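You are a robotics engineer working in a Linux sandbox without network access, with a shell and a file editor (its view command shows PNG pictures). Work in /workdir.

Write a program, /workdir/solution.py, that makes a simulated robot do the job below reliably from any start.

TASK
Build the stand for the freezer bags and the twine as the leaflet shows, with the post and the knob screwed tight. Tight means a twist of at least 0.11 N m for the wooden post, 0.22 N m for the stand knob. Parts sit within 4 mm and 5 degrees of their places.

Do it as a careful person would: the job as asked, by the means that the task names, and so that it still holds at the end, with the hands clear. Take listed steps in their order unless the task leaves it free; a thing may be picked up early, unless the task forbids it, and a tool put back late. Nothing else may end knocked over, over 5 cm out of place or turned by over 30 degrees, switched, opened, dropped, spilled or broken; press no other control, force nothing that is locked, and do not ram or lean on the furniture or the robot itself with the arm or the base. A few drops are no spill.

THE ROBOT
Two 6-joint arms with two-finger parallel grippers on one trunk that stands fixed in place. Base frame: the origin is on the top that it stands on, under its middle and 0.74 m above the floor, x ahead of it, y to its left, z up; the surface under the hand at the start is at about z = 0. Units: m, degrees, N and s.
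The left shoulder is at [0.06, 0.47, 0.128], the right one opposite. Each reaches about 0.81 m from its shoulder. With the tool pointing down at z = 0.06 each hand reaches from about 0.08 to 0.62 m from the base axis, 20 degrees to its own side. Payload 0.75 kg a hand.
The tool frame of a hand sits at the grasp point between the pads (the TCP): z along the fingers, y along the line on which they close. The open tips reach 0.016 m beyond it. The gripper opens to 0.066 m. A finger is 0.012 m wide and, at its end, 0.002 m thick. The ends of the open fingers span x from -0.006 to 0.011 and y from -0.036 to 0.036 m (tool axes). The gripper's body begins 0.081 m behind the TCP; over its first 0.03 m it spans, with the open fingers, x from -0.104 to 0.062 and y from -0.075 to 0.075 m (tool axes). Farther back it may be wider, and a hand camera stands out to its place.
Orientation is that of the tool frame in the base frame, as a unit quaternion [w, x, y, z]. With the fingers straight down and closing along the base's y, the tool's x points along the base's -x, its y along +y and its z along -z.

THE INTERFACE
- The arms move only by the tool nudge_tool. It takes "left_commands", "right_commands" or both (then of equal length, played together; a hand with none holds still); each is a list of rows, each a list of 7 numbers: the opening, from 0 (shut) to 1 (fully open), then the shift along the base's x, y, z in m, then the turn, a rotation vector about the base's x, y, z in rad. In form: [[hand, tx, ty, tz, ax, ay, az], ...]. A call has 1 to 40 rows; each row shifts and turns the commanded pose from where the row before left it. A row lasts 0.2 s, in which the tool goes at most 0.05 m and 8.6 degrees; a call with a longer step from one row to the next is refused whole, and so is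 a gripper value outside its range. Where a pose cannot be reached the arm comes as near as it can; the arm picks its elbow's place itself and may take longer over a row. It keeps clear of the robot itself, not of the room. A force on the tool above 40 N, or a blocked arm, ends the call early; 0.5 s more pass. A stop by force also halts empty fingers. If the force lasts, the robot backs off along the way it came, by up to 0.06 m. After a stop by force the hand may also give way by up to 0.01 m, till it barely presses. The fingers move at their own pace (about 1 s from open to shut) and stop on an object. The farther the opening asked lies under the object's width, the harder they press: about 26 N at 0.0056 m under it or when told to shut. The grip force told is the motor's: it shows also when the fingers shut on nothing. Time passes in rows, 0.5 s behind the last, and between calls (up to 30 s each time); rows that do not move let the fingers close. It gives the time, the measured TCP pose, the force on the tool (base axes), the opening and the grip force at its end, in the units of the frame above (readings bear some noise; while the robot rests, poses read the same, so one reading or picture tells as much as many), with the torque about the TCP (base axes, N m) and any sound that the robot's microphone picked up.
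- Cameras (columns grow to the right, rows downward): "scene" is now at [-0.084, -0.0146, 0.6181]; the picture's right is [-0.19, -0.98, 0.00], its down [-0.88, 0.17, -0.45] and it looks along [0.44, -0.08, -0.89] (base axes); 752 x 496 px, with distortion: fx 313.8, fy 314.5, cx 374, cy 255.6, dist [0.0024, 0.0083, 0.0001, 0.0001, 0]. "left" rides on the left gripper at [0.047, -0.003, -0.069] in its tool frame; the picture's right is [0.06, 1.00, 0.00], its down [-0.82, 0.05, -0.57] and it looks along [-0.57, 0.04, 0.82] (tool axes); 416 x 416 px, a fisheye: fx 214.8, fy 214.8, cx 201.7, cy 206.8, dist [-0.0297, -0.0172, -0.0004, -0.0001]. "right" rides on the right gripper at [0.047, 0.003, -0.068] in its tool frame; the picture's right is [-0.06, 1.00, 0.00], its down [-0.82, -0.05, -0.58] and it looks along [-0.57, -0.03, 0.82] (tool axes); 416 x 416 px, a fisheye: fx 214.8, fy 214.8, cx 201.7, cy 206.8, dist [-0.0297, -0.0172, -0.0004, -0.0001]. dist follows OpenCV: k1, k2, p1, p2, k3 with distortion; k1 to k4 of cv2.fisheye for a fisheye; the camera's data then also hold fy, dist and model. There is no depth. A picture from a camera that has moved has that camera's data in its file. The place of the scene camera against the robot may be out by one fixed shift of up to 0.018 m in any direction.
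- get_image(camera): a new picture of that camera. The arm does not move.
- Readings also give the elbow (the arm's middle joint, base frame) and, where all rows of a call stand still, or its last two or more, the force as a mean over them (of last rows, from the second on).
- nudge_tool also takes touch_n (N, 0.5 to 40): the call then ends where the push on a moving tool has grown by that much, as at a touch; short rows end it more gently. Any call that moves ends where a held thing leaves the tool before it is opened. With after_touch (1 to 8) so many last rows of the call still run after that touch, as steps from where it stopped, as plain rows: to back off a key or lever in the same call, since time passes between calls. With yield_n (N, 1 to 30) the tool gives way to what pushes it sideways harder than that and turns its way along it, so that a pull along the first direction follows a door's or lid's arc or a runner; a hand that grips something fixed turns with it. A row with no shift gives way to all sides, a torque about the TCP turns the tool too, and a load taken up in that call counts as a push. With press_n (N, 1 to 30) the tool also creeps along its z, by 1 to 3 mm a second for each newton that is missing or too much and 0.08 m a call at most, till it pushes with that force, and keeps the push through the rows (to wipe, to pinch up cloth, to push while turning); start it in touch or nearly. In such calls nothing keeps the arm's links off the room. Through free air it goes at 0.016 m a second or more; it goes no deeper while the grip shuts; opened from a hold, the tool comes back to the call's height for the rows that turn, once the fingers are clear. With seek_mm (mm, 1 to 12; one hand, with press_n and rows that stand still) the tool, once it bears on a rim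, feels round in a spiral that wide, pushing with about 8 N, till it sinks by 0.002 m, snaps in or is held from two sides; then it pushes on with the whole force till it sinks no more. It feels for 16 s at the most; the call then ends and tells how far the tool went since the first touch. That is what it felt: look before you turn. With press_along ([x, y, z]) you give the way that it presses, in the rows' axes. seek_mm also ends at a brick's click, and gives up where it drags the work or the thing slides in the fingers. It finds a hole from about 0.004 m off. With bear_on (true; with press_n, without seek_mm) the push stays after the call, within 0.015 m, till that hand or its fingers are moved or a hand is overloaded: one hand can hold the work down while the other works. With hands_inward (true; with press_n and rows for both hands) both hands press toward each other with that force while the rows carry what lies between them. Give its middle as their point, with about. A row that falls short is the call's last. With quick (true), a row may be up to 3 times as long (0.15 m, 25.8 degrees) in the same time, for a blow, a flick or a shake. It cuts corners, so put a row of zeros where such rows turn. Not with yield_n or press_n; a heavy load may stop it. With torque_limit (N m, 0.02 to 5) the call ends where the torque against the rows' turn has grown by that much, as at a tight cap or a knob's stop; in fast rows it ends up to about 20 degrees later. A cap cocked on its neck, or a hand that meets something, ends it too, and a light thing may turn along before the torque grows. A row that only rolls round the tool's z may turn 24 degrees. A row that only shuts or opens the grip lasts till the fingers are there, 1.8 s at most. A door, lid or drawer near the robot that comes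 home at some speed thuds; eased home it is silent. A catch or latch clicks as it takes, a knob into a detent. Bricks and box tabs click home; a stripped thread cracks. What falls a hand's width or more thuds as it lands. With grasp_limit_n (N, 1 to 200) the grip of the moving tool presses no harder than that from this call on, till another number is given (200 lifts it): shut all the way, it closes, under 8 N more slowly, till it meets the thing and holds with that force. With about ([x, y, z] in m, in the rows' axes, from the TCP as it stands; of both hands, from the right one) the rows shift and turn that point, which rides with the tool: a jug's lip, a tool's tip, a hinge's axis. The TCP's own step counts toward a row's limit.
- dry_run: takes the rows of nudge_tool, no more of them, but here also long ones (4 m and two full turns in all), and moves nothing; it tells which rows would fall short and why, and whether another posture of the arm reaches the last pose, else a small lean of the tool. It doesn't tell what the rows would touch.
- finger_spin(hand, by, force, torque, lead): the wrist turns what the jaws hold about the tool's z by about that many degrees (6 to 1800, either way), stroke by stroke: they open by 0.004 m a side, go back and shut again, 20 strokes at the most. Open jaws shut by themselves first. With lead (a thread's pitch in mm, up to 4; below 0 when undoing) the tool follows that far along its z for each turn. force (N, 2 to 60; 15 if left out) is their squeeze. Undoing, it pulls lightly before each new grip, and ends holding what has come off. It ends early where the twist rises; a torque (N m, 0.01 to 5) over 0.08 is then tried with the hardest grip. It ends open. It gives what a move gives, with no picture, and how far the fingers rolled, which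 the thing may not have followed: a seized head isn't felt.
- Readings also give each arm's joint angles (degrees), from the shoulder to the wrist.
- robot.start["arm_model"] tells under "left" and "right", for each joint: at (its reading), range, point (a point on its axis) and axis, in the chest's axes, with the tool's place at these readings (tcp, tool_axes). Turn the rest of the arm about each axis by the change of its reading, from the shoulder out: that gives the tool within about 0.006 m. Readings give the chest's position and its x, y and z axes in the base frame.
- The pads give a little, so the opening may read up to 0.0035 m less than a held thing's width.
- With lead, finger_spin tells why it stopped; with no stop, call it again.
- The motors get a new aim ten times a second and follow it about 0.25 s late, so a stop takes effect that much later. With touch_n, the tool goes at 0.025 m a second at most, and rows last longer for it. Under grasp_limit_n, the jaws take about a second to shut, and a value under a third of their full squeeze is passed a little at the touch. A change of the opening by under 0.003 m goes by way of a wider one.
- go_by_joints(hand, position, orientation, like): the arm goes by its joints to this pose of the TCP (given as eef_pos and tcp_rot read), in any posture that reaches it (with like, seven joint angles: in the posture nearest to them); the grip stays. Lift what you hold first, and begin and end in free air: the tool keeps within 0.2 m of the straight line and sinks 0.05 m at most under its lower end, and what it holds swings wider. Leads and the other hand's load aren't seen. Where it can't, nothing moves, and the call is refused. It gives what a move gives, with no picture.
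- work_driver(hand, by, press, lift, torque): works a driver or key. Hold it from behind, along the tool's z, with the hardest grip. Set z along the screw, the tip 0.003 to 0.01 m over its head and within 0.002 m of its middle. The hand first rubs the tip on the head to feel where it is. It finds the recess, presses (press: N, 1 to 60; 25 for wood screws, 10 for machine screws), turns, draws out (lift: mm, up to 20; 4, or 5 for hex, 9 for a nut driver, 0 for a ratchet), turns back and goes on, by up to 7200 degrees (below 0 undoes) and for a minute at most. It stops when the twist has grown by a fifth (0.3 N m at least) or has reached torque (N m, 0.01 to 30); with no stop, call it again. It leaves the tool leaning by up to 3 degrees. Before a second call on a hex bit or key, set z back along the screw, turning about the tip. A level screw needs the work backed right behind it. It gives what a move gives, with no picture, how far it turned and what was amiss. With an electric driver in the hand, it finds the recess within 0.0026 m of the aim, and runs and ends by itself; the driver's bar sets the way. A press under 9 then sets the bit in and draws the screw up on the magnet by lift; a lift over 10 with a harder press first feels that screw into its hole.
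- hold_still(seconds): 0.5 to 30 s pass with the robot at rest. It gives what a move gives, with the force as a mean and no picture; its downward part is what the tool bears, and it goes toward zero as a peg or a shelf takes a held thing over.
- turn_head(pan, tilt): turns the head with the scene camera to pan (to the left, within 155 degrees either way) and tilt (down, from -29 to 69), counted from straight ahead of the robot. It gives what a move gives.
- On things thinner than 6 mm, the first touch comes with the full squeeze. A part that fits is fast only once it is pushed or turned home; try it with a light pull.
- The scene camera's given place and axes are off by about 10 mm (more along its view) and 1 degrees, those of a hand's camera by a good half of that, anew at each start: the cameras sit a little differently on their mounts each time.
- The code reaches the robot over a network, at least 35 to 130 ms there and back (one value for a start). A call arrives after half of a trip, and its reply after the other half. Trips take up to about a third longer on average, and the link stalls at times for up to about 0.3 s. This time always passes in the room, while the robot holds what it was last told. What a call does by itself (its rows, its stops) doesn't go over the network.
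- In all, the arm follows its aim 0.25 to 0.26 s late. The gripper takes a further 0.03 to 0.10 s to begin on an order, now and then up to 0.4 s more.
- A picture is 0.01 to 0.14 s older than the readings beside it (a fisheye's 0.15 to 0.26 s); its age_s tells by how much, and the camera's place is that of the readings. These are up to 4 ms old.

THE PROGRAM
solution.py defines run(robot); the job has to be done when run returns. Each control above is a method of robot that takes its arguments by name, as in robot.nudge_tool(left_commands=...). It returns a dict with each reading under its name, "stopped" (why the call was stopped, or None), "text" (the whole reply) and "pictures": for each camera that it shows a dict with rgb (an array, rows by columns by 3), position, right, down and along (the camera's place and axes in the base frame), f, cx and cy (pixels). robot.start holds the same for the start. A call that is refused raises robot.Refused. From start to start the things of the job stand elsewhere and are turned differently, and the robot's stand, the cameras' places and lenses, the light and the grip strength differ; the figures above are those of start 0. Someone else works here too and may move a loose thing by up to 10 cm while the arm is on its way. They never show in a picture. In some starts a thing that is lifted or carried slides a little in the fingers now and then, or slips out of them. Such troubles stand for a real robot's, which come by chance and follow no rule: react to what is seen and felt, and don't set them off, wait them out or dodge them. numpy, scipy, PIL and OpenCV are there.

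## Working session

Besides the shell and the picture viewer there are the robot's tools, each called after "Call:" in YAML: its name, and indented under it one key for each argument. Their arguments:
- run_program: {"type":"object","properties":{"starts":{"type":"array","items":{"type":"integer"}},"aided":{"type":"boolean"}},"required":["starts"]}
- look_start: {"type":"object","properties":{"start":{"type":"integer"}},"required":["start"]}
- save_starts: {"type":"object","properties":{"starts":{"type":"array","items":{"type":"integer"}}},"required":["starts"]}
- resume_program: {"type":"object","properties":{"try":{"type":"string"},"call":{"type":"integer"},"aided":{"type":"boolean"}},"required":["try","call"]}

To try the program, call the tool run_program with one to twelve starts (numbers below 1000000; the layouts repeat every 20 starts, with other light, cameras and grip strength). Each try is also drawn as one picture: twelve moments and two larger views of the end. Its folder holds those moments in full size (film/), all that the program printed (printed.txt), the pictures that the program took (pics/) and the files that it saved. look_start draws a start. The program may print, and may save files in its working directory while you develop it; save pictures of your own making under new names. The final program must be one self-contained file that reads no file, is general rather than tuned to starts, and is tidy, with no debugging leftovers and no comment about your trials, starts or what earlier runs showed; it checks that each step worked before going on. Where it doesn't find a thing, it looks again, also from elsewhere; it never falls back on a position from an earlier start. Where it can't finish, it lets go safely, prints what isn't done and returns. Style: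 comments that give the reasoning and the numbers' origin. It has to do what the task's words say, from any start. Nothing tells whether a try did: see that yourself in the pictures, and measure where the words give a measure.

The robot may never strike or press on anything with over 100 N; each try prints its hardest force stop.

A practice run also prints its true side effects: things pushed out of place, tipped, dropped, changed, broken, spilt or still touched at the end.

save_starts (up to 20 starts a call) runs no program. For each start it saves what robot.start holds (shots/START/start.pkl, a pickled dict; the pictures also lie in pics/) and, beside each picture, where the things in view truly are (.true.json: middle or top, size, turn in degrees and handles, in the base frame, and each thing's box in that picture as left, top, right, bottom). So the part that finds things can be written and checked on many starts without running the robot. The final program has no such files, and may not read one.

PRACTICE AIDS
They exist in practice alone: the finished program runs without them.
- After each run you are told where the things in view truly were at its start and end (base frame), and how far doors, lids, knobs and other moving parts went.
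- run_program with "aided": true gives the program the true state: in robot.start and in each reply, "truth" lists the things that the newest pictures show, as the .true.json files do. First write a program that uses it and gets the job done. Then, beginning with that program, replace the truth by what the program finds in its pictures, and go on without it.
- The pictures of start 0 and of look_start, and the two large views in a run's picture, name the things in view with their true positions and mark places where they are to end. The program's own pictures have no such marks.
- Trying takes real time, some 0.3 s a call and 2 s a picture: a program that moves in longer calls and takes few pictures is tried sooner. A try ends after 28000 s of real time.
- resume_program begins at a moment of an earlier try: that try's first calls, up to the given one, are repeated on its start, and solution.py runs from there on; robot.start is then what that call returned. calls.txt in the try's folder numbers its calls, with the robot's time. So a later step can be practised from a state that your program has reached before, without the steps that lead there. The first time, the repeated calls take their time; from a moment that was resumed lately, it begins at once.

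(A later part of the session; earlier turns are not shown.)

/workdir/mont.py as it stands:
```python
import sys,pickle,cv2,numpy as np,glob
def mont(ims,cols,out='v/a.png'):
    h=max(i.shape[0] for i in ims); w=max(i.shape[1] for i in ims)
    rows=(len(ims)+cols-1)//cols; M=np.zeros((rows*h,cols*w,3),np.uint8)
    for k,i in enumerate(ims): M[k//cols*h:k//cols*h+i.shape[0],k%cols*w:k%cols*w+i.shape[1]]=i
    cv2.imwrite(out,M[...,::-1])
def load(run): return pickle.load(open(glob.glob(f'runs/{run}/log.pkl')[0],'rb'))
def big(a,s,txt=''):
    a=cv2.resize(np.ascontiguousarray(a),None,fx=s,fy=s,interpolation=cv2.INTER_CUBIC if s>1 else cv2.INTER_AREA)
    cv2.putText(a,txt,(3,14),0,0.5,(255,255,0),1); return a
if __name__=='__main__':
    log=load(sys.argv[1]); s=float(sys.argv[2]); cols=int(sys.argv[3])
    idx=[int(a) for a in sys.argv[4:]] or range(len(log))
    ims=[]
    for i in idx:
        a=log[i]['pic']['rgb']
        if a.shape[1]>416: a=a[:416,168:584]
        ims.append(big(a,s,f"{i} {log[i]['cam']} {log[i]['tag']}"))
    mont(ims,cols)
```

```bash
cd /workdir && cat src/50_robot.py dev.py dv.py
```

```text
# ---------------------------------------------------------------- the robot


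class Link:
    """The robot's controls, and its newest readings."""

    def __init__(self, robot):
        self.robot, self.reading = robot, robot.start

    def call(self, control, **arguments):
        try:
            reply = getattr(self.robot, control)(**arguments)
        except self.robot.Refused as refusal:
            raise Trouble(f"the robot refused {control}: {refusal}") from refusal
        if "left_eef_pos" in reply:
            self.reading = reply
        return reply

    def picture(self, camera):
        # A picture is up to 0.26 s old, so the camera has to have been at rest for that long.
        self.call("hold_still", seconds=0.5)
        return View(self.call("get_image", camera=camera)["pictures"][camera])


class Arm:
    """One arm. Its poses are true ones: the readings, corrected by what its camera has shown."""

    # The motors' readings are off by an angle at each joint (most at the wrist) and a shift.
    SPREAD = np.r_[np.array([1, 0.5, 0.3, 3, 1.8, 1.8]) * DEG, 0.006, 0.004, 0.003]

    def __init__(self, link, side):
        self.link, self.side = link, side
        self.mount = MOUNTS[side]
        self.error = np.zeros(9)
        self.trim = np.eye(4)  # what the last sight of the base showed beyond that error
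        self.command = self.read
        self.opening = min(self.width, FULL_OPENING)
        # The part in the hand, and its pose in the tool frame: as last seen, and as it was taken.
        self.load = self.grip = self.taken = None

    @property
    def read(self):
        quaternion = np.roll(self.link.reading[self.side + "_tcp_rot"], -1)
        return pose(self.link.reading[self.side + "_eef_pos"], Rotation.from_quat(quaternion).as_matrix())

    @property
    def angles(self):
        return joints(self.side, self.read)

    @property
    def width(self):
        return self.link.reading[self.side + "_grip_width"]

    @property
    def twist(self):
        """The torque with which the tool turns what it holds clockwise."""
        return -np.dot(self.link.reading[self.side + "_wrist_torque"], self.read[:3, 2])

    @property
    def tool(self):
        return self.frames(self.angles)[-1] @ self.trim

    def frames(self, q):
        return shifted(np.array(chain(self.side, q + self.error[:6])), self.error[6:])

    def motors(self, tool):
        """The joint readings at which the tool truly has this pose."""
        return joints(self.side, shifted(tool @ inv(self.trim), -self.error[6:])) - self.error[:6]

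    def bearing(self, point):
        return heading(point - SHOULDERS[self.side])

    def balls(self, q, width, loaded=True, links=(2,)):
        """Spheres that cover the hand, its load and the forearm (link 2) at joint readings q."""
        frames, finger = self.frames(q), FINGER_BALLS + [0, width / 2, 0, 0]
        sets = [(frames[5], np.vstack([finger, finger * [1, -1, 1, 1], HAND_BALLS]))]
        sets += [(frames[index], LINK_BALLS) for index in links]
        if loaded and self.load:
            sets.append((frames[5] @ self.grip, self.load.shape.balls()))
        return (np.concatenate([apply(T, rows[:, :3]) for T, rows in sets], -2),
                np.concatenate([rows[:, 3] for _, rows in sets]))

    def sensitivity(self, pivot):
        """How the camera's pose, as a step about the pivot, changes with the error."""
        frames = self.frames(self.angles)
        axes, points = np.einsum("nij,nj->ni", frames[:, :3, :3], JOINT_AXES), frames[:, :3, 3]
        return np.block([[np.cross(axes, pivot - points).T, np.eye(3)], [axes.T, np.zeros((3, 3))]])

    def look(self):
        view = self.link.picture(self.side)
        view.pose = self.tool @ self.mount
        Fingers(self.width).hide(view, self.tool)
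        return view

    def play(self, commands):
        """Runs commanded poses as rows."""
        for start in range(0, len(commands), 40):
            rows, last = [], self.command
            for command in commands[start:start + 40]:
                rows.append([self.opening / FULL_OPENING, *gap(last, command, last[:3, 3]).tolist()])
                last = command
            reply = self.link.call("nudge_tool", **{self.side + "_commands": rows})
            stopped = reply["stopped"] or "".join(key for key in reply if "out of reach" in key)
            self.command = last
            if stopped:
                self.anchor()
                raise Trouble(f"the {self.side} arm stopped: {stopped}")

    def anchor(self):
        """Sets the command outright. Rows only change it, and after a stop it is known but roughly."""
        self.command = shifted(self.read, Z * 0.006)  # the tool hangs about that far under it
        self.link.call("go_by_joints", hand=self.side, position=self.command[:3, 3].tolist(),
                       orientation=list(self.link.reading[self.side + "_tcp_rot"]))

    def slack(self, q):
        """How far each joint's command has to lead for it to turn backward, and forward.

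        As measured in slow moves: shoulder and elbow are lifted against a friction that grows
        with the hand's overhang, and come down almost by themselves."""
        places = self.frames(q)[:, :3, 3]
        overhangs = norm((places[4:].mean(0) - places[1:3]) * FLAT)
        return (-np.r_[0.1, [3.6, 2.9] * overhangs, 0.1, 0.15, 0.1] * DEG,
                np.r_[0.1, -0.7 * overhangs, 0.1, 0.15, 0.1] * DEG)

    def drive(self, q, pace):
        """Takes all joints' commands evenly to q, by at most pace (m) and 7.5 degrees a row."""
        ends = joints(self.side, self.command), q
        way = forward(self.side, np.linspace(*ends, 11))
        steps = np.array([gap(a, b, a[:3, 3]) for a, b in zip(way, way[1:])])
        count = int(10 * max(norm(steps[:, :3]).max() / pace, norm(steps[:, 3:]).max() / (7.5 * DEG))) + 1
        self.play(forward(self.side, np.linspace(*ends, count + 1)[1:]))

    def swing_to(self, q):
        """A long move through free air, to the joint readings q."""
        self.drive(q + np.where(q < self.angles, *self.slack(q)), 0.025)

    def creep(self, step, pivot):
        """A short move (see moved). A joint that has to turn about gets its whole lead at once."""
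        q, goal = self.angles, self.motors(moved(self.tool, step, pivot))
        lead, (backward, onward) = joints(self.side, self.command) - q, self.slack(q)
        self.drive(goal + np.where(goal < q, np.minimum(lead, backward), np.maximum(lead, onward)), 0.007)

    def relax(self):
        """Takes off whatever the tool pushes with."""
        self.drive(self.angles + np.mean(self.slack(self.angles), 0), 0.007)

    def settle(self, tool, point=(0, 0, 0), within=0.001):
        """Edges sideways till a point of the tool frame is right over or under where it has to go."""
        tool = shifted(tool, Z * (apply(self.tool, point) - apply(tool, point)))
        for _ in range(8):
            pivot = apply(self.tool, point)
            step = gap(self.tool, tool, pivot)
            if norm(step[:2]) < within and norm(step[3:]) < 0.4 * DEG + 4 * within:
                break
            self.creep(0.8 * step, pivot)

    def glide(self, tool, point=(0, 0, 0)):
        """Goes straight up or down to a pose, steering a point of the tool frame.

        Friction shows as up to 5 N on the way down, so 8 N mean that something bears the tool.
        Then, or if the tool does not follow, the push is taken off and the result is False."""
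        way = np.sign(apply(tool, point)[2] - apply(self.tool, point)[2])
        gone = behind = borne = 0
        while behind < 0.015 and borne < 8:
            pivot = apply(self.tool, point)
            step = gap(self.tool, tool, pivot)
            left = way * step[2]
            if left < 0.001:
                return True
            # Short strides at the start, and at the end of a way down.
            stride = min(np.clip(gone / 2 if way > 0 else min(gone, left / 2), 0.003, 0.012), max(left, 0.002))
            self.creep(np.r_[0.7 * step[:2], way * stride, 0.7 * step[3:]], pivot)
            went = way * (apply(self.tool, point)[2] - pivot[2])
            gone, behind = gone + went, 0 if went > 0.5 * stride else behind + min(stride - went, stride)
            borne = self.link.reading[self.side + "_force"][2] if way < 0 else 0
        self.relax()
        return False

    def roll_to(self, angle, pace=20 * DEG):
        """Rolls the wrist alone, to a reading of its joint."""
        change = angle - joints(self.side, self.command)[5]
        self.play(self.command @ spin(Z, np.linspace(0, change, int(abs(change) / pace) + 2)[1:]))

    def jaws(self, opening):
        if abs(opening - self.opening) > 0.001:
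            self.opening = float(opening)
            self.play([self.command] * 3)


class Head:
    """The scene camera. Its error is a shift, and a turn about its own axes."""

    SPREAD = np.r_[[0.013] * 3, [1 * DEG] * 3]

    def __init__(self, link):
        self.link = link
        self.error = np.zeros(6)
        self.read = self.mount = self.trim = np.eye(4)
        self.first_views = {}

    @property
    def tool(self):
        return shifted(self.read @ pose(axes=rot(self.error[3:])), self.error[:3])

    def sensitivity(self, pivot):
        axes = self.read[:3, :3]
        return np.block([[np.eye(3), np.cross(axes.T, pivot - self.read[:3, 3]).T], [np.zeros((3, 3)), axes]])

    def look(self, pan, arms):
        # Tilted by 66 degrees it shows the table from the leaflet to behind the shoulders.
        if norm(np.subtract(self.link.reading["head pan, tilt"], [pan, 66])) > 1:
            self.link.call("turn_head", pan=pan, tilt=66)
        view = self.link.picture("scene")
        self.read = view.pose
        view.pose, view.earlier = self.tool, self.first_views.setdefault(pan, view)
        view.cover(TRUNK.rows)
        for arm in arms:
            view.cover(np.column_stack(arm.balls(arm.angles, arm.width, links=(1, 2))))
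        return view


class Bearings:
    """A Kalman filter over the stand's place and the errors of all three cameras.

    The base is large, sharp-edged and level, so each sight of it says where a camera truly is."""

    def __init__(self, stand, cameras):
        self.stand = stand
        self.covariance = np.diag(np.concatenate([np.zeros(3)] + [c.SPREAD for c in cameras]) ** 2)
        ends = 3 + np.cumsum([len(c.SPREAD) for c in cameras])
        self.slots = {c: slice(end - len(c.SPREAD), end) for c, end in zip(cameras, ends)}

    def sight(self, camera, view, screens, drifts=(0.0003, 0.015)):
        """Takes in a view of the stand and corrects the view's pose. False if it isn't there.

        The stand is loose; it is allowed the first of the drifts (m) that explains the view."""
        trim, camera.trim = camera.trim, np.eye(4)
        view.pose = camera.tool @ camera.mount
        pivot = self.stand.foot.copy()
        H = np.zeros((6, len(self.covariance)))
        H[[0, 1, 5], [0, 1, 2]] = 1
        H[:, self.slots[camera]] = -camera.sensitivity(pivot)
        # What the error model leaves over: 0.7 mm and 0.25 degrees at the tool.
        lever = np.eye(6)
        lever[:3, 3:] = np.cross(np.eye(3), pivot - camera.tool[:3, 3]).T
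        jitter = lever @ doubt(0.0007, 0.25 * DEG) @ lever.T
        for drift in drifts:
            covariance = self.covariance.copy()
            covariance[:3, :3] += np.diag([drift, drift, 2 * drift / MARBLE.length]) ** 2
            expected = H @ covariance @ H.T + jitter
            fit = search(view, self.stand.shape, self.stand.pose, expected, screens)
            noise = inv(fit.information + 1e-3 * fit.prior)
            measured, weight = noise @ (fit.information + fit.prior) @ fit.step, inv(expected + noise)
            # A corner of the stand confirms its place; to move it takes more. 28 is the chi-square
            # that six degrees of freedom pass once in 10000.
            if (fit.count > max(0.65 * fit.visible, 22) and measured @ weight @ measured < 28 if drift < 0.001
                    else fit.count > 35 and fit.support > 0.6):
                break
        else:
            camera.trim = trim
            view.pose = camera.tool @ camera.mount
            return False
        gain = covariance @ H.T @ weight
        change, self.covariance = gain @ measured, covariance - gain @ H @ covariance
        self.stand.pose = moved(self.stand.pose, H[:, :3] @ change[:3], pivot)
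        for other, slot in self.slots.items():
            other.error += change[slot]
        camera.trim = inv(camera.tool) @ self.stand.pose @ inv(fit.pose) @ view.pose @ inv(camera.mount)
        view.pose = camera.tool @ camera.mount
        return True



# ======== dev hooks (print only; the program itself never uses the truth)
import sys, pickle, time, traceback
np.set_printoptions(precision=3,suppress=True,linewidth=200)
LOG=[]; TRUTH=[[]]; NC=[0]; FITS=[]
NAMES={'marble base':'marble base','post':'wooden post','bag roll':'freezer bag roll','twine spool':'twine spool','yoke':'wooden yoke','knob':'stand knob','post tray':'post tray','refill tray':'refill tray','leaflet':'bag stand leaflet','rod':'pointed rod'}
def mm(v): return '('+' '.join(f'{x:.1f}' for x in np.ravel(v)*1e3)+')'
def dg(v): return '<'+' '.join(f'{x:.1f}' for x in np.ravel(v)/DEG)+'>'
def P(*a): print(f'[{NC[0]}]',*a)
_call=Link.call
def _c(self,control,**kw):
    NC[0]+=1; r=_call(self,control,**kw)
    if r.get('truth'): TRUTH[0]=r['truth']
    if r.get('stopped'): P('  stopped:',r['stopped'][:150])
    for k in r:
        if not k.startswith(('left_','right_','chest','head p')) and k not in('t','stopped','text','truth','pictures','taken','stops so far') and not k.startswith('stopped') and 'joints allow' not in k: P('  KEY',k,':',str(r[k])[:150])
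    if control=='get_image':
        LOG.append(dict(cam=kw['camera'],tag=f'c{NC[0]}',pic=r['pictures'][kw['camera']],r={k:v for k,v in self.reading.items() if k not in('pictures','text','truth')},truth=r.get('truth'),fits=[]))
    return r
Link.call=_c
def truth(item,T):
    h=item.shape.height/2 if hasattr(item.shape,'height') else .02
    c=apply(T,Z*h); ts=sorted([t for t in TRUTH[0] if t['name']==NAMES[item.name]],key=lambda t:norm(c-t['centre']))
    return (ts[0] if ts else None),c
def terr(item,T):
    if T is None: return 'None'
    t,c=truth(item,T)
    return f"err{mm(c-t['centre'])} tilt{t['tilt']} z{t['foot_top_z'][0]}" if t else ''
def seat_err(p):
    t,_=truth(p,p.pose); b=[t for t in TRUTH[0] if t['name']=='marble base']
    if not t or not b: return ''
    d=rot(-Z*b[0]['yaw']*DEG)@(np.array(t['centre'])-b[0]['centre']); d[0]=abs(d[0])-abs(p.seat.pose[0,3]); return f'true{mm(d[:2])}'
_search=search
def search(view,shape,guess,cov,screens=(),pivot=None):
    f=_search(view,shape,guess,cov,screens,pivot); FITS.append(f)
    if LOG:
        o=placed(f.pose,shape.outline(apply(inv(f.pose),view.eye)))
        LOG[-1]['fits'].append(dict(px=view.project(o[:,0]),shape=[k for k,v in globals().items() if v is shape],guess=guess.copy(),cov=cov,pivot=pivot,view=view.pose.copy(),pose=f.pose,blind=view.blind>0,support=f.support))
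    return f
def sup(n=1): return '/'.join(f'{f.support:.2f}:{f.count:.0f}' for f in FITS[-n:])
def wrap(cls,name,after=None,before=None):
    f=getattr(cls,name)
    def g(s,*a,**k):
        b=before(s,*a,**k) if before else None
        try: r=f(s,*a,**k)
        except Trouble:
            if after and cls is Worker: P('  FAILED',name,sup(2))
            raise
        if after: after(s,r,b,*a,**k)
        return r
    setattr(cls,name,g)
wrap(Bearings,'sight',lambda s,r,b,c,v,*a,**k:P(' sight',getattr(c,'side','head'),r,sup(),'moved',mm((s.stand.foot-b)[:2]),terr(s.stand,s.stand.pose),'trim',mm(c.trim[:3,3]),dg(rotvec(c.trim[:3,:3]))),lambda s,*a,**k:s.stand.foot.copy())
wrap(Worker,'spot',lambda s,r,b,v,p,*a,**k:P(' spot',p.name,sup(),'moved',mm(apply(p.pose,Z*p.shape.height/2)-apply(b,Z*p.shape.height/2)),dg(p.pose[:2,2]),terr(p,p.pose)),lambda s,v,p,*a,**k:p.pose)
wrap(Worker,'see_load',lambda s,r,b,v:P(' load',sup(2),'w',s.arm.width,'slid',mm(gap(b,s.arm.grip,0*Z)[:3]),dg(gap(b,s.arm.grip,0*Z)[3:]),terr(s.arm.load,s.arm.tool@s.arm.grip)),lambda s,v:s.arm.grip)
TR=[]; LAGS=[]
def _nd(s,r,b,step,pivot):
    d=gap(b,s.tool,pivot); TR.append(f"{abs(step[2])*1e3:.0f}/{d[2]*np.sign(step[2]+1e-9)*1e3:.0f}/{norm(step[:2]/(.7 if step[2] else .8)-d[:2])*1e3:.1f}")
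    LAGS.append(dict(n=NC[0],side=s.side,q=s.angles,cmd=joints(s.side,s.command),step=step,did=d,F=s.link.reading[s.side+'_force'],load=s.load and s.load.name))
wrap(Arm,'creep',_nd,lambda s,*a,**k:s.tool)
def _lw(s,r,b,*a):
    if TR and (s.load or not r): P('  glide',r,' '.join(TR[-10:]),'F',s.link.reading[s.side+'_force'][2])
wrap(Arm,'glide',_lw,lambda *a,**k:TR.clear())
wrap(Worker,'see_foot',lambda s,r,b,v:P(' foot',dg(gap(b,s.arm.grip,0*Z)[3:]),terr(s.arm.load,s.arm.tool@s.arm.grip)),lambda s,v:s.arm.grip)
HELD={}
def _pl(s,r,b,rows):
    if not s.load or not TRUTH[0]: HELD.pop(s.side,None); return
    t,_=truth(s.load,s.tool@s.grip)
    if not t: return
    c=apply(inv(s.frames(s.angles)[-1]),t['centre']); o=HELD.get(s.side); HELD[s.side]=c,t['tilt']
    if o is not None and (norm(c-o[0])>.006 or abs(c-o[0])[2]>.003): P(' SLIDE',s.load.name,mm(c-o[0]),'tilt',o[1],t['tilt'],'w',s.width,'rows',len(rows))
wrap(Arm,'play',lambda s,r,b,c:_pl(s,r,b,c))
wrap(Planner,'route',lambda s,r,b,t:P('  route',s.arm.side,len(r),f'{time.process_time()-b:.1f}s',(r[-1]/DEG).round()),lambda *a:time.process_time())
wrap(Worker,'measure',lambda s,r,b,v,p:P(' inspect',p.name,r is not None and mm(r),seat_err(p)))
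wrap(Worker,'examine',lambda s,r,b,p:P(' examine',p.name,'axis',p.pose[:3,2].round(2),round(np.arccos(p.pose[2,2])/DEG),terr(p,p.pose),'was',terr(p,b)),lambda s,p:p.pose)
wrap(Job,'plan',lambda s,r,b,p,o=None:o and P(' plan',o.__name__,round(r[0],1),r[1].arm.side,'grasp',mm((inv(r[2])@r[3])[:3,3]),'lean',round(np.arctan2(-(inv(r[2])@r[3])[2,0],-(inv(r[2])@r[3])[2,2])/DEG)))
wrap(Worker,'turn',lambda s,r,b,*a:P(' turn',r,mm(s.arm.tool[:3,3]-s.world.stand.foot),'F',s.arm.link.reading[s.arm.side+'_force']))
def _roll(s,r,b,a,*x,**k):
    if abs(a-b)<20*DEG: P('  tq',round(s.twist,3),'lag',dg(joints(s.side,s.command)[5]-s.angles[5]),dg(s.angles[5]),[t['yaw'] for t in TRUTH[0] if t['name'] in('wooden post','stand knob','marble base')])
wrap(Arm,'roll_to',_roll,lambda s,*a,**k:s.angles[5])
wrap(Finder,'find',lambda s,r,b:r[0]<.6 and P('  find',s.item.name,round(r[0],2),terr(s.item,r[1]),f'{time.process_time()-b:.1f}s'),lambda s:time.process_time())
wrap(Job,'survey',lambda s,r,b,w=None:P('survey',' '.join(f"{i.name.split()[-1][:4]}:"+('None' if i.pose is None else (lambda t,c:f"{norm((c-t['centre'])[:2])*1e3:.0f}" if t else mm(c[:2]))(*truth(i,i.pose))) for i in s.world.items if i.name!='leaflet')))
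def _step(s,step,*a):
    P('==',step.__name__,*[p.name for p in a],'t',s.link.reading['t'])
wrap(Job,'attempt',None,_step)
_run=run
class Tee:
    def __init__(s,so): s.f=open('out.txt','w',buffering=1); s.so=so; s.b=''
    def write(s,t):
        s.f.write(t); s.b+=t
        if s.b.endswith('\n'):
            if not s.b.startswith('['): s.so.write(f'[{NC[0]}] '+s.b[:160].rstrip()+'\n')
            s.b=''
    def flush(s): pass
def run(robot):
    so=sys.stdout; sys.stdout=Tee(so)
    try:
        TRUTH[0]=robot.start.get('truth') or []; _run(robot)
    except Exception: traceback.print_exc(file=sys.stdout.f); print('CRASH')
    finally: pickle.dump(LOG,open('log.pkl','wb')); pickle.dump(LAGS,open('lags.pkl','wb')); sys.stdout=so
from k import *
from mont import *
np.set_printoptions(precision=4,suppress=True,linewidth=170)
def mm(v): return (np.asarray(v)*1e3).round(1)
def dg(v): return (np.asarray(v)/DEG).round(2)
def start(i): return pickle.load(open(f'shots/{i}/start.pkl','rb'))
def draw(view,items,s=2,txt='',rgb=None):
    a=big(np.clip(view.rgb if rgb is None else rgb,0,255).astype(np.uint8),s,txt)
    for k,(shape,T) in enumerate(items):
        o=placed(T,shape.outline(apply(inv(T),view.eye))); p=view.project(o[:,0])
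        for u in p[view.shows(p)]: cv2.circle(a,tuple((((u+.5)*s-.5)*16).astype(int).tolist()),16,[(255,0,0),(0,255,0),(255,0,255),(0,255,255),(255,255,0)][k%5],-1,cv2.LINE_AA,4)
    return a
def logged(run,tag,k=-1):
    l=[l for l in load(run) if l['tag']==f'c{tag}'][0]; v=View(l['pic']); f=l['fits'][k]; v.pose=f['view']; v.blind=f['blind'].astype(np.float32); return l,v,f
def held(s):
    D=pickle.load(open(f'held_{s}.pkl','rb'))
    for d in D:
        def view(d=d):
            v=View(d['pic']); v.pose=d['view']; v.blind=np.unpackbits(d['blind']).reshape(416,416).astype(np.float32); return v
        d['v']=view; d['tool']=pose(d['pivot'],(d['view']@inv(MOUNTS[d['side']]))[:3,:3])
    return D
```

```bash
cd /workdir && cat src/40_find.py src/60_plan.py
```

```text
# ---------------------------------------------------------------- what is on the table

# Where things are looked for: as far as either arm reaches.
TABLE = np.array([[-0.2, -0.6], [0.62, 0.6]])
# The robot's own fixtures: the camera's pole, which leans back, and the arms' pedestals.
TRUNK = Balls([[0, 0, 0, 0.055]] + [[-z / 3, 0, z, 0.028] for z in np.arange(0.04, 0.45, 0.03)]
              + [[x, y, z, radius] for y in (-0.47, 0.47)
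                 for x, z, radius in ((0.06, -0.01, 0.115), (0.06, 0.12, 0.07), (-0.09, 0, 0.08))])
# Scores of Finder: things in plain view get 0.6 and more, chance likenesses up to about 0.5.
SURE, POSSIBLE = 0.6, 0.3


class Trouble(Exception):
    """A step did not work out."""


class Item(Thing):
    """A named thing on the table; its pose is None while that isn't known.

    marks are pairs of a colour and points in its frame that show that colour from any side.
    headings (degrees) say how it may be turned."""

    def __init__(self, name, shape, marks, headings=(0, 360)):
        super().__init__(shape, None)
        self.name, self.marks, self.headings = name, marks, headings
        self.rests = [pose()]  # the ways in which it can rest on the table
        self.on_stand = False
        self.misses = []  # places that it has left, or at which a close look did not find it

    def forget(self):
        self.misses.append(self.foot)
        self.pose, self.on_stand = None, False

    def lost(self):
        """Forgets where it was, and gives the trouble to raise."""
        self.forget()
        return Trouble(f"the {self.name} is not where it was")

    def credit(self, T):
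        """A factor that counts against a place for each miss there."""
        return 0.75 ** sum(norm(place - T[:3, 3]) < 0.015 for place in self.misses)

    def upright(self, T):
        """Whether it is a round thing on end, whose heading can't be seen and doesn't matter."""
        return isinstance(self.shape, Round) and abs(T[2, 2]) > 0.9


class Seat:
    """Where a part belongs, in the base's frame.

    mouth is the height at which its foot meets the stud, socket or rod, and play about how far
    it may end off that one's middle. A threaded part at first stands higher by thread, and is
    tight at the torque."""

    def __init__(self, x, z, mouth, play=0.0007, thread=0.0, torque=None):
        self.pose, self.mouth, self.play, self.thread, self.torque = pose([x, 0, z]), mouth, play, thread, torque

    @property
    def entry(self):
        """How far the part goes down from the mouth without being turned."""
        return self.mouth - self.pose[2, 3] - self.thread


class Part(Item):
    """An item that goes onto the stand. holds are the heights over its foot at which to grip it."""

    def __init__(self, name, shape, marks, seat, holds):
        super().__init__(name, shape, marks)
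        self.seat, self.holds, self.middle = seat, holds, Z * shape.height / 2
        self.tall = shape.height > shape.width
        # The turns that leave it looking the same.
        self.twins = spin(Z, np.arange(0, 360, 15 if isinstance(shape, Round) else 180) * DEG)
        if isinstance(shape, Round):
            self.rests.append(pose(Z * shape.radius, rot(Y * 90 * DEG)) @ pose(-self.middle))
        self.fallen = False
        self.left_pointing = 0 * Z  # the direction of its axis when the fingers last let go of it
        # 7 mm on either side is twice what the hand strays on its way down.
        self.opening = min(shape.width + 0.014, FULL_OPENING)

    def either_end(self, T):
        """A pose and, for a round part, the same end for end."""
        flipped = T @ pose(2 * self.middle, rot(Y * np.pi))
        return [T, flipped] if isinstance(self.shape, Round) else [T]


def along_axis(*heights):
    return np.outer(heights, Z)


class World:
    """What is known of the things on the table."""

    def __init__(self):
        marble, stud = Thing(MARBLE, pose(Z * (BASE_TOP - MARBLE.height))), Thing(STUD, pose())
        self.stand = Item("marble base", Group([marble], [stud]), [
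            (WHITE, grid([-0.03, 0.03, -0.09, 0.09], [0, -0.035, 0.035], [BASE_TOP]))], headings=(0, 180))
        leaflet = Item("leaflet", LEAFLET, [
            (PAPER, apply(BOARD, grid([0, -0.1, 0.1, -0.18, 0.18], [-0.135, -0.01], [Tray.FLOOR]))),
            (BLACK, apply(BOARD, PRINTED_KNOBS))], headings=(-126, -50))
        self.post_tray = Item("post tray", POST_TRAY, [
            (GREEN, grid([0, -0.07, 0.07], [-0.03, -0.07], [Tray.FLOOR])),
            (GREY, grid([-0.078, -0.03, 0.025, 0.078], [0.035], [0.025]))])
        self.refill_tray = Item("refill tray", REFILL_TRAY, [
            (BEIGE, grid([0, -0.08, 0.08], [0.01, 0.07], [Tray.FLOOR])),
            (WOOD, grid([-0.04, 0.04], [-0.05], [BAR_TOP + YOKE.height]))])
        self.trays = [self.post_tray, self.refill_tray]

        shoulder, tip = BASE_TOP + POST.body, SOCKET_FLOOR + ROD.height
        self.post = Part("post", POST, [(WOOD, along_axis(0.08, 0.05, 0.065, 0.095, 0.11, 0.125))],
                         Seat(0, BASE_TOP, STUD.height, thread=0.005, torque=0.11), [0.122, 0.1])
        self.rods = [Part("rod", ROD, [(STEEL, along_axis(0.09, 0.01, 0.03, 0.06, 0.12, 0.14, 0.16))],
                          Seat(x, SOCKET_FLOOR, BASE_TOP), [0.125, 0.145]) for x in (-SOCKET_X, SOCKET_X)]
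        self.roll = Part("bag roll", ROLL, [(BLUE, along_axis(0.09, 0.085, 0.095, 0.1, 0.006))],
                         Seat(SOCKET_X, BASE_TOP, tip, play=0.002), [0.1, 0.08])
        self.spool = Part("twine spool", SPOOL, [(TWINE, along_axis(0.06, 0.01, 0.025, 0.04, 0.075))],
                          Seat(-SOCKET_X, BASE_TOP, tip, play=0.002), [0.082, 0.06])
        self.yoke = Part("yoke", YOKE, [(WOOD, grid([0.02, -0.02, 0.045, -0.045], [-0.008, 0.008], [YOKE.height]))],
                         Seat(0, shoulder, BASE_TOP + POST.height), [0.005])
        self.knob = Part("knob", KNOB, [(BLACK, grid([0, -0.008, 0.008], [0, -0.008, 0.008], [KNOB.height / 2]))],
                         Seat(0, shoulder + YOKE.height, BASE_TOP + POST.height, thread=0.0077, torque=0.22), [0.012])
        # In the leaflet's order.
        self.parts = [self.post, *self.rods, self.roll, self.spool, self.yoke, self.knob]
        # In the order in which they are looked for: tall things first, since they hide others.
        self.items = [self.stand, self.roll, *self.trays, leaflet, self.post, *self.rods,
                      self.spool, self.yoke, self.knob]

    def things(self, *without):
        return [item for item in self.items if item.pose is not None and item not in without]

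    def crowding(self, points, *without):
        """From points to the nearest thing or the robot's trunk."""
        return np.min([thing.distance(points) for thing in [TRUNK, *self.things(*without)]], 0)

    def distance(self, points, *without):
        """The same, or to the table if that is nearer."""
        return np.minimum(self.crowding(points, *without), points[..., 2])

    def has_room(self, part, T):
        """Whether a part could be there with no more than a corner inside another thing."""
        return np.mean(self.distance(apply(T, part.shape.balls()[:, :3]), part) < 0) < 0.2

    def racked(self, part):
        """The pose that the post or a rod has in the rack; None for the other things."""
        users = [self.post, *self.rods]
        if part in users and self.post_tray.pose is not None:
            return pose(apply(self.post_tray.pose, RACK_PLACES[users.index(part)]))
        return None

    def in_rack(self, part):
        place = self.racked(part)
        return place is not None and norm(part.foot - place[:3, 3]) < 0.02 and part.upright(part.pose)

    def unjamming(self, part):
        """If a part stands jammed between a peg and the tray's rim: the two ways out, the shorter first."""
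        tray = self.refill_tray.pose
        if tray is None or part.shape.width < PEG_GAP or not part.upright(part.pose):
            return []
        place = apply(inv(tray), part.foot) * FLAT
        off_peg = min(place - PEG_PLACES, key=norm)
        along, across = np.argsort(np.abs(off_peg[:2]))
        jammed = 0.015 < off_peg[across] * np.sign(place[across]) < PEG_GAP and abs(off_peg[along]) < 0.025
        return [tray[:3, along] * np.copysign(1, off_peg[along]) * sign for sign in (1, -1) if jammed]

    def ground(self, places, item):
        """The height of what the item would rest on at these places."""
        heights = np.zeros(np.shape(places)[:-1])
        levels = [(self.refill_tray, Tray.FLOOR, BAR_TOP if item is self.yoke else Tray.FLOOR),
                  (self.post_tray, Tray.FLOOR, Tray.FLOOR), (self.post_tray, RACK.height, Tray.FLOOR + RACK.height),
                  (self.stand, BASE_TOP, BASE_TOP)]
        for thing, probe, height in levels if isinstance(item, Part) else ():
            if thing.pose is not None:
                heights[thing.distance(places * FLAT + Z * (probe - 0.002)) < 0] = height
        return heights

    def surfaced(self, part, T, eye):
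        """A part's pose, brought nearer to the eye that saw it till it isn't sunk in the table or a tray."""
        balls, nearer = part.shape.balls(), eye - apply(T, part.middle)
        centres = apply(T, balls[:, :3])
        sunk = np.minimum(self.ground(centres, part), Tray.FLOOR) + balls[:, 3] - centres[:, 2]
        return shifted(T, nearer / nearer[2] * sunk.max(initial=0))

    def goal(self, part):
        """The pose in which a part is let go of on the stand."""
        return shifted(self.stand.pose @ part.seat.pose, Z * part.seat.thread)

    def over_seat(self, item):
        """Whether a part is on its stud, socket or rod, however well and whichever end up."""
        return isinstance(item, Part) and norm(apply(item.pose - self.goal(item), item.middle) * [1, 1, 0.2]) < 0.01

    def attach(self, part):
        """From now on the part belongs to the stand. Those without play also show where that is."""
        self.items.remove(part)
        group = self.stand.shape
        (group.outlined if part is self.post else group.others).append(Thing(part.shape, part.seat.pose))


class Finder:
    """Looks for one item in one view."""

    def __init__(self, view, item, world):
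        self.view, self.item, self.world = view, item, world
        self.maps = [view.likeness(colour) if colour else view.streaks() for colour, _ in item.marks]

    def tint(self, poses, screens=()):
        """How well the colours suit each pose. The first mark must; the others only add to it."""
        result = 1
        for index, (likeness, (_, points)) in enumerate(zip(self.maps, self.item.marks)):
            points = apply(poses, points)
            pixels = self.view.project(points)
            seen = self.view.shows(pixels)
            if screens:
                seen &= in_sight(self.view.eye, points, screens)
            share = np.sum(sample(likeness, pixels) * seen, -1) / np.maximum(seen.sum(-1), 0.3 * seen.shape[-1])
            result = result * (0.6 + 0.4 * share if index else share)
        return result

    def check(self, guess):
        """Fits the outline from a guess a few pixels off. Gives a score (0 to 1) and the pose."""
        anchor, screens = apply(guess, self.item.marks[0][1].mean(0)), self.world.things(self.item)
        covariance = doubt([0.006, 0.006, 0.0002], 0.5 * DEG if self.item.upright(guess) else [DEG, DEG, 5 * DEG])
        fit = Fit(self.view, self.item.shape, guess, covariance, anchor, screens)
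        # The tilt only makes up for the camera's error; the thing itself rests as it did.
        T = moved(guess, fit.step * [1, 1, 0, 0, 0, 1], anchor)
        return fit.support * self.tint(fit.pose, screens) * self.item.credit(T), T

    def candidates(self, rest):
        """Poses on a grid over the table at which the colours are about right, and how well they suit."""
        view, item, anchor = self.view, self.item, apply(rest, self.item.marks[0][1][0])
        # Three pixels apart; the large things, whose marks are wide, get by with five.
        pitch = (3 if isinstance(item, Part) else 5) * norm(view.eye - np.r_[TABLE.mean(0), anchor[2]]) / view.focal[0]
        places = grid(*[np.arange(*span, pitch) for span in TABLE.T], [anchor[2]])
        # What lies on its side may well lie across a tray's rim.
        places[:, 2] += np.maximum(self.world.ground(places, item), Tray.RIM * (rest[2, 2] < 0.5))
        pixels = view.project(places)
        near = sample(cv2.dilate(self.maps[0], np.ones((7, 7))), pixels) * view.shows(pixels) > 0.5
        turns = spin(Z, np.arange(*item.headings, 360 if item.upright(rest) else 6) * DEG) @ shifted(rest, -anchor)
        poses = shifted(turns, places[near, None]).reshape(-1, 4, 4)
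        tints = self.tint(poses)
        good = tints > 0.45 * tints.max(initial=0.1)
        return poses[good], tints[good]

    def edginess(self, poses, count):
        """The edge_merit of each pose, from so many samples. Poses seen from the same side share one outline."""
        eyes, merit = np.einsum("ni,nij->nj", self.view.eye - poses[:, :3, 3], poses[:, :3, :3]), np.zeros(len(poses))
        sides = np.round(unit(eyes) * 5) @ [1, 16, 256]
        for side in np.unique(sides):
            outline = self.item.shape.outline(eyes[sides == side].mean(0))
            outline = outline[np.linspace(0, len(outline) - 1, count).astype(int)]
            merit[sides == side] = edge_merit(self.view, placed(poses[sides == side], outline), 3)
        return merit

    def sweep(self, rest):
        """The best score and pose on the table, for one of the ways in which the item can rest."""
        poses, tints = self.candidates(rest)
        for count in (14, 60):
            merit = np.sqrt(tints) * self.edginess(poses, count)
            kept = np.argsort(-merit)[:6000]
            poses, tints, merit = poses[kept], tints[kept], merit[kept]
        best, ends = (0, None), apply(poses, np.vstack([0 * X, X, Z]) * 0.05)
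        for count in range(20):
            if merit.max(initial=0) <= 0 or (count > 3 and best[0] > 0.75):
                break
            k = merit.argmax()
            score, T = self.check(poses[k])
            if score > best[0] and (not isinstance(self.item, Part) or self.world.has_room(self.item, T)):
                best = score, T
            merit[norm(ends - ends[k]).max(1) < 0.015] = 0
        return best

    def find(self):
        """The score and the pose: where the item was or belongs, or else anywhere on the table."""
        item, world = self.item, self.world
        found = [(0, None)] if item.pose is None else [self.check(item.pose)]
        if (racked := world.racked(item)) is not None:
            # From afar an upright rod hardly shows, so the rack is trusted till the hand has looked.
            found.append((SURE * item.credit(racked), racked))
        if item.misses:
            found.append(self.check(world.goal(item)))
        for rest in item.rests:
            best = max(found, key=first)[0]
            if best < SURE + 0.15 * bool(item.misses) and (other := self.sweep(rest))[0] > best + 0.1:
                found.append(other)
        return max(found, key=first)


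# ---------------------------------------------------------------- keeping clear

# A part waits this far over the stud, socket or rod that it is to go onto.
HOVER = 0.016
# The robot stops its arms about this far from its own body.
BERTH = 0.022
# About how far the hand goes when a joint turns by one radian.
LEVERS = np.array([0.5, 0.5, 0.4, 0.2, 0.25, 0.1])


def grasps(part, T):
    """Tool poses in a part's frame that close across it as it rests at T, and a cost for each.

    Drawn back, the fingertips stay off what the part rests on. A fallen part is held near its
    middle, lest it swing in the fingers, and from whatever side is free."""
    if T[2, 2] < 0.9:
        holds, backs = part.shape.height * np.array([0.5, 0.65, 0.35, 0.8]), [0, 0.005, 0.009, 0.012]
        leans = np.arange(-180, 180, 15) * DEG
    elif part.tall:
        holds, backs, leans = part.holds, [0], [0, 0.3, 0.55, 0.8, 1.05]
    else:
        holds, backs, leans = part.holds, [0.009, 0.012], [0, 0.3, 0.55, 0.8, 1.05, -0.3, -0.55, -0.8]
    choices = grid(range(len(holds)), range(len(backs)), leans)
    poses = [pose(Z * holds[int(hold)], aimed(0, lean, 0)) @ pose(-Z * backs[int(back)])
             for hold, back, lean in choices]
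    return np.array(poses), choices[:, 0] + 3 * choices[:, 1]


def squeezed(part, grip):
    """A part's pose in the tool frame once the pads have pushed it into their middle and square to them."""
    across = unit(Y - grip[1, 2] * grip[:3, 2]) if isinstance(part.shape, Round) else grip[:3, 1] * np.sign(grip[1, 1])
    grip = turned(grip, swing(across, Y), 0 * Z)
    return shifted(grip, -Y * grip[1, 3])


def rise_over(part, T, tools):
    """How far the open hand has to go up from a grasp till its tips are well over the part."""
    balls = part.shape.balls()
    return np.max(apply(T, balls[:, :3])[:, 2] + balls[:, 3]) + FINGERTIP + 0.014 - tools[..., 2, 3]


def rise_out(part):
    """How far a part is lifted from where it stood: off the stand, out of the rack, or over a tray's rim."""
    return part.seat.entry + HOVER if part.on_stand else 0.06 if part.shape in (POST, ROD) else 0.04


def strain(base, spare=0.0):
    """By how much the base, at each of these poses, is too far off for easy work.

    Upright on the knob, a hand reaches 0.51 m from its shoulder, and one of the two has to.
    Leaned only so far that its camera still shows the socket, it brings a rod 0.63 m."""
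    places = apply(base, np.outer([0, -SOCKET_X, SOCKET_X], X))
    reaches = norm((places[..., None, :] - list(SHOULDERS.values())) * FLAT) - spare
    return 5 * np.maximum(reaches[..., 0, :].min(-1) - 0.495, 0) + np.maximum(reaches.max((-1, -2)) - 0.615, 0)


class Planner:
    """Finds poses and paths for one arm that keep clear of the things on the table."""

    def __init__(self, arm, world):
        self.arm, self.world = arm, world

    def room(self, q, width, loaded=True, target=None):
        """The clearance of each of the arm's spheres at joint readings q; the target is one more thing in the way."""
        centres, radii = self.arm.balls(q, width, loaded)
        distance = np.minimum(self.world.distance(centres), TRUNK.distance(centres) - BERTH)
        return np.minimum(distance, target.distance(centres) if target else 1) - radii

    def costs(self, tools, rises, opening, target=None):
        """How awkward it is to come straight down to each tool pose; infinite where it can't be done."""
        heights = np.broadcast_to(rises, tools.shape[:-2])[..., None] * np.linspace(0, 1, 5)
        q = self.arm.motors(shifted(tools[..., None, :, :], heights[..., None] * Z))
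        ease = np.minimum(q - JOINT_LOW, JOINT_HIGH - q).min((-1, -2))
        able = (ease > 0) & (np.abs(np.diff(q, axis=-2)).max((-1, -2)) < 30 * DEG) & (tools[..., 2, 2] < 0.1)
        q = q[able][:, ::2]
        room = self.room(q, opening, False, target).min(-2)
        # Each close pass counts, and so do nearness to a joint's limit and a twisted wrist. The
        # steep terms keep a margin, since a part never sits in the fingers quite as planned.
        least, ease = room.min(-1), ease[able]
        cost = (np.exp(-room / 0.005).sum(-1) + 2 * np.exp(-ease / (8 * DEG)) + np.abs(q[:, 0, [3, 5]]) @ [0.5, 0.1]
                + 8 * np.exp(-least / 0.0015) + 12 * np.exp(-ease / (2 * DEG)))
        result = np.full(able.shape, np.inf)
        result[able] = np.where(least > -0.001, cost, np.inf)
        return result

    def handle(self, part, T, holds, lift, watched=None):
        """For each grasp, the least cost of the hand at the part in pose T, and its tool pose.

        The camera should have a clear view of the watched point."""
        tools = T @ part.twins @ holds[:, None]
        cost = self.costs(tools, np.maximum(lift, rise_over(part, T, tools)), part.opening, Thing(part.shape, T))
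        if watched is not None:
            rays = np.linspace((tools @ self.arm.mount)[..., :3, 3] + Z * lift, watched, 12)[:-2]
            cost += 4 * np.clip(1 - self.world.distance(rays).min(0) / 0.015, 0, 1.5)
        best = np.arange(len(holds)), cost.argmin(1)
        return cost[best], tools[best]

    def seating(self, part, holds):
        """The same for the part on the stand.

        Fingers straight along a part guide it best; leaned, the hand reaches further and higher.
        Leaned backward, or too far for a rod, its camera would not see the foot."""
        goal, entry, rod = self.world.goal(part), part.seat.entry, part.shape is ROD
        cost, tools = self.handle(part, goal, holds, entry + HOVER, apply(goal, Z * entry) if rod else None)
        leans = np.arctan2(-holds[:, 2, 0], -holds[:, 2, 2])
        blind = (leans < (-0.2 if part.tall else -1.4)) | (leans > (1.25 if rod else 1.7))
        return np.where(blind, np.inf, cost + 5 * leans**2), tools

    def parking(self, part, holds, height=0.0):
        """The same for the part over a free patch of the table: on its foot if that can be, but a rod on its side."""
        places = grid(np.arange(0.05, 0.46, 0.02), np.arange(-0.5, 0.51, 0.02), [0.01])
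        off_reach = np.abs(norm((places - SHOULDERS[self.arm.side]) * FLAT) - 0.33)
        place = places[np.argmax(np.minimum(self.world.crowding(places, part), 0.12) - 0.5 * off_reach)]
        lying = [spin(Z, turn * DEG) @ rest for rest in part.rests[1:] for turn in range(0, 360, 60)]
        rests = shifted(np.array(part.rests[:1] + lying), place * FLAT + Z * height)
        costs, tools = map(np.array, zip(*[self.handle(part, T, holds, 0.04) for T in rests]))
        costs[0] += 30 if part.shape is ROD else -30
        best = costs.argmin(0), np.arange(len(holds))
        return costs[best], tools[best]

    def route(self, tool):
        """Joint readings that lead to a tool pose by straight pieces in joint space.

        The shortest path through random postures is tested, and what is blocked struck out,
        till one is clear. The clearance asked for tapers off toward ends that have less."""
        ends, width = np.array([self.arm.angles, self.arm.motors(tool)]), self.arm.width
        at_ends = self.room(ends, width).min(-1)

        def clear(a, b, clearance):
            q = np.linspace(a, b, int(np.abs(b - a) @ LEVERS / 0.012) + 2)
            needed = np.min(at_ends - 0.003 + 0.1 * norm((q[:, None] - ends) * LEVERS), 1)
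            return np.all(self.room(q, width).min(-1) > np.minimum(needed, clearance))

        random = np.random.default_rng(0)
        # On its way the hand strays by up to 12 mm, and things are known to about 10 mm.
        for clearance, count in ((0.035, 150), (0.02, 400), (0.01, 400)):
            nodes = ends[0] + np.clip(random.uniform(-0.3, 1.3, (count, 1)), 0, 1) * (ends[1] - ends[0])
            # Mostly raised at the shoulder, with the wrist keeping the hand's lean.
            change = random.uniform([-0.5, -1, -0.6, 0, -0.3, -0.5], [0.5, 0.1, 0.8, 0, 0.3, 0.5], (count, 6))
            change[:, 4] -= change[:, 1] + change[:, 2]
            nodes = np.clip(nodes + random.uniform(0.1, 1, (count, 1)) * change, JOINT_LOW, JOINT_HIGH)
            nodes = np.vstack([ends, nodes[self.room(nodes, width).min(-1) > clearance]])
            lengths = norm((nodes[:, None] - nodes) * LEVERS) + 0.03
            for _ in range(300):
                onward = dijkstra(lengths, indices=1, return_predecessors=True)[1]
                path = [0]
                while onward[path[-1]] >= 0:
                    path.append(onward[path[-1]])
                blocked = [(a, b) for a, b in zip(path, path[1:]) if not clear(nodes[a], nodes[b], clearance)]
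                if not blocked:
                    break
                for a, b in blocked:
                    lengths[a, b] = lengths[b, a] = 0
            if path[-1] == 1 and not blocked:
                return nodes[path[1:]]
        raise Trouble(f"no clear way for the {self.arm.side} arm")
```

```bash
cd /workdir && cat t45.py t46.py t47.py t48.py show.py lg.sh; ls -la held_*.pkl strips.pkl; df -h . | tail -1; ls runs | tail -12
```

```text
# dataset of held parts -> held.pkl
from dv import *
import glob,re
D=[]
for d in sorted(glob.glob('runs/0[234][0-9]_start*')):
    if int(d[5:8])<28: continue
    try: txt=open(d+'/out.txt').read()
    except: continue
    ex=re.findall(r'\[(\d+)\]  load (\S+) w (\S+) slid .* err\((\S+) (\S+) (\S+)\) tilt(\d+)',txt)
    if not ex: continue
    L={l['tag']:l for l in load(d[5:])}
    for n,sup,w,x,y,z,tilt in ex:
        l=L.get(f'c{n}')
        if not l or len(l['fits'])<2 or l['fits'][0]['shape']!=l['fits'][1]['shape']: continue
        a,b=l['fits'][:2]; f=b if b['support']>a['support']+.15 else a
        D.append(dict(run=d[5:],n=int(n),shape=a['shape'][0],pic=l['pic'],view=a['view'],blind=np.packbits(a['blind']),guess=a['guess'],pose=f['pose'],pivot=a['pivot'],cov=a['cov'],cov2=b['cov'],err=np.array([x,y,z],float),tilt=int(tilt),side=l['cam'],w=float(w),support=f['support']))
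import collections; print(collections.Counter(d['shape'] for d in D))
for s in set(d['shape'] for d in D): pickle.dump([d for d in D if d['shape']==s],open(f'held_{s}.pkl','wb'))
from dv import *
D=[d for d in held('ROD_POINT') if d['tilt']<=3]
rng=np.random.default_rng(int(sys.argv[1])); S=[d for d in D if d['run']=='046_start219' and d['n']<310]+[D[i] for i in rng.choice(len(D),38,False)]
ims=[]
for d in S:
    v=d['v'](); T=d['guess']; ax=T[:3,2]; tip=apply(T,Z*ROD.height); u=unit(np.cross(ax,v.eye-tip))
    s=np.arange(20,-70,-.25)[:,None,None]/1000; w=np.arange(-10,10,.25)[None,:,None]/1000
    px=v.project(tip+s*ax+w*u); im=np.clip(sample(v.rgb,px),0,255).astype(np.uint8).copy(); im[~v.shows(px)]=(im[~v.shows(px)]*[1,.6,.6]).astype(np.uint8)
    k=int((20-(d['pivot']-tip)@ax*1000)*4); cv2.line(im,(0,k),(8,k),(0,255,0)); cv2.line(im,(0,80),(8,80),(255,0,0)); ims.append(im)
mont(ims,20)
from dv import *
D=[d for d in held('ROD_POINT') if d['tilt']<=3 and (abs(d['err'][2])<5 or d['run']=='046_start219')]
out=[]
for d in D:
    v=d['v'](); T=d['guess']; ax=T[:3,2]; tip=apply(T,Z*ROD.height); u=unit(np.cross(ax,v.eye-tip))
    true=(apply(d['pose'],Z*ROD.height)-tip)@ax*1000
    if d['run']=='046_start219' and d['n']<310: true=-28
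    s=np.arange(-100,50,.5)[:,None,None]/1000; w=np.arange(-7,7.1,.5)[None,:,None]/1000
    px=v.project(tip+s*ax+w*u); out.append((sample(v.soft(1),px),v.shows(px),true,d['run'],d['n'],(d['pivot']-tip)@ax*1000))
pickle.dump(out,open('strips.pkl','wb')); print(len(out))
import pickle,numpy as np,itertools
S=pickle.load(open('strips.pkl','rb')); s=np.arange(-100,50,.5); w=np.arange(-7,7.1,.5)
def curve(im,ok,lanes,sat):
    E=[];W=[]
    for u in lanes:
        j=np.argmin(abs(w-u)); off=int(round(max(abs(u)-2,0)*10/3*2))
        c=np.linalg.norm(np.roll(im[:,j],off+2,0)-np.roll(im[:,j],off-2,0),axis=-1); E.append(np.sqrt(np.minimum(c/sat,1))); W.append(np.roll(ok[:,j],off))
    return np.mean(E,0)
def detect(e,offs,gapmm,span,bonus,lam,mode):
    hs=np.arange(-48,8,.5); idx=np.round((hs+offs+100)*2).astype(int); idx=np.clip(idx,0,len(e)-1)
    win=np.clip(idx[:,None]-np.arange(gapmm*2,(gapmm+span)*2),20,None)
    below=e[win].max(1) if mode=='max' else e[win].mean(1)
    sc=e[idx]-lam*below+bonus*np.exp(-(hs/4)**2/2)
    return hs[sc.argmax()]+offs,sc.max()
if __name__=='__main__':
  for lanes,sat in itertools.product([[-3.5,-3,-2.5,-1.5,-.5,.5,1.5,2.5,3,3.5],[-3,-2,-1,0,1,2,3]],[.15,.3,.6]):
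    E=[curve(im,ok,lanes,sat) for im,ok,*_ in S]
    for g,span,bonus,lam,mode in [(12,40,.15,1,'max'),(8,40,.15,1,'max'),(5,40,.15,1,'max'),(8,40,.15,1.5,'max'),(8,40,.25,1.5,'max'),(5,25,.15,2,'mean')]:
        r=[]
        for slide in (0,8,15,25,35):
            err=np.array([detect(e,x[2]+slide if slide else 0,g,span,bonus,lam,mode)[0]-x[2] for e,x in zip(E,S)]); r.append(f'{np.sum(err<-4)}/{np.sum(err>4)}')
        print(len(lanes),sat,g,span,bonus,lam,mode,r)
# show.py RUN scale cols [crop=x0,y0,x1,y1] [raw] tag...   (tag = call number; draws logged fits)
from mont import *
log=load(sys.argv[1]); s=float(sys.argv[2]); cols=int(sys.argv[3]); crop=None; raw=False; ims=[]
for a in sys.argv[4:]:
    if a.startswith('crop='): crop=[int(x) for x in a[5:].split(',')] if a[5:] else None; continue
    if a=='raw': raw=not raw; continue
    if '_' in a: log=load(a); continue
    l=min(log,key=lambda l:abs(int(l['tag'][1:])-int(a))); a=l['tag'][1:]; im=big(l['pic']['rgb'],s)
    for k,f in enumerate([] if raw else l['fits']):
        for u in f['px']: cv2.circle(im,tuple((((u+.5)*s-.5)*16).astype(int).tolist()),14,[(255,0,0),(0,255,0),(255,0,255),(0,255,255),(255,255,0)][k%5],-1,cv2.LINE_AA,4)
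    if crop: c=[int(x*s) for x in crop]; im=im[c[1]:c[3],c[0]:c[2]].copy()
    cv2.putText(im,a,(3,14),0,0.5,(255,255,0),1); ims.append(im)
mont(ims,cols)
#!/bin/sh
# lg.sh RUN from to [regex] [width]
awk -v a=$2 -v b=$3 'match($0,/^\[[0-9]+\]/){n=substr($0,2,RLENGTH-2)+0} n>=a&&n<=b' runs/$1/out.txt | grep -E "${4:-.}" | grep -v -E "${6:- tq | route }" | cut -c1-${5:-150}
-rw-r--r-- 1 agent agent 118846528 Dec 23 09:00 held_KNOB.pkl
-rw-r--r-- 1 agent agent 155205637 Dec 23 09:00 held_POST.pkl
-rw-r--r-- 1 agent agent 433048683 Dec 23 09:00 held_ROD_POINT.pkl
-rw-r--r-- 1 agent agent 220324694 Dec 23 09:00 held_ROLL.pkl
-rw-r--r-- 1 agent agent 135669243 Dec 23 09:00 held_SPOOL.pkl
-rw-r--r-- 1 agent agent 121559843 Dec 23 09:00 held_YOKE.pkl
-rw-r--r-- 1 agent agent  71681777 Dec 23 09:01 strips.pkl
/dev/vda        252G   14G   68G  17% /
045_start208
045_start209
046_start210
046_start211
046_start212
046_start213
046_start214
046_start215
046_start216
046_start217
046_start218
046_start219
```

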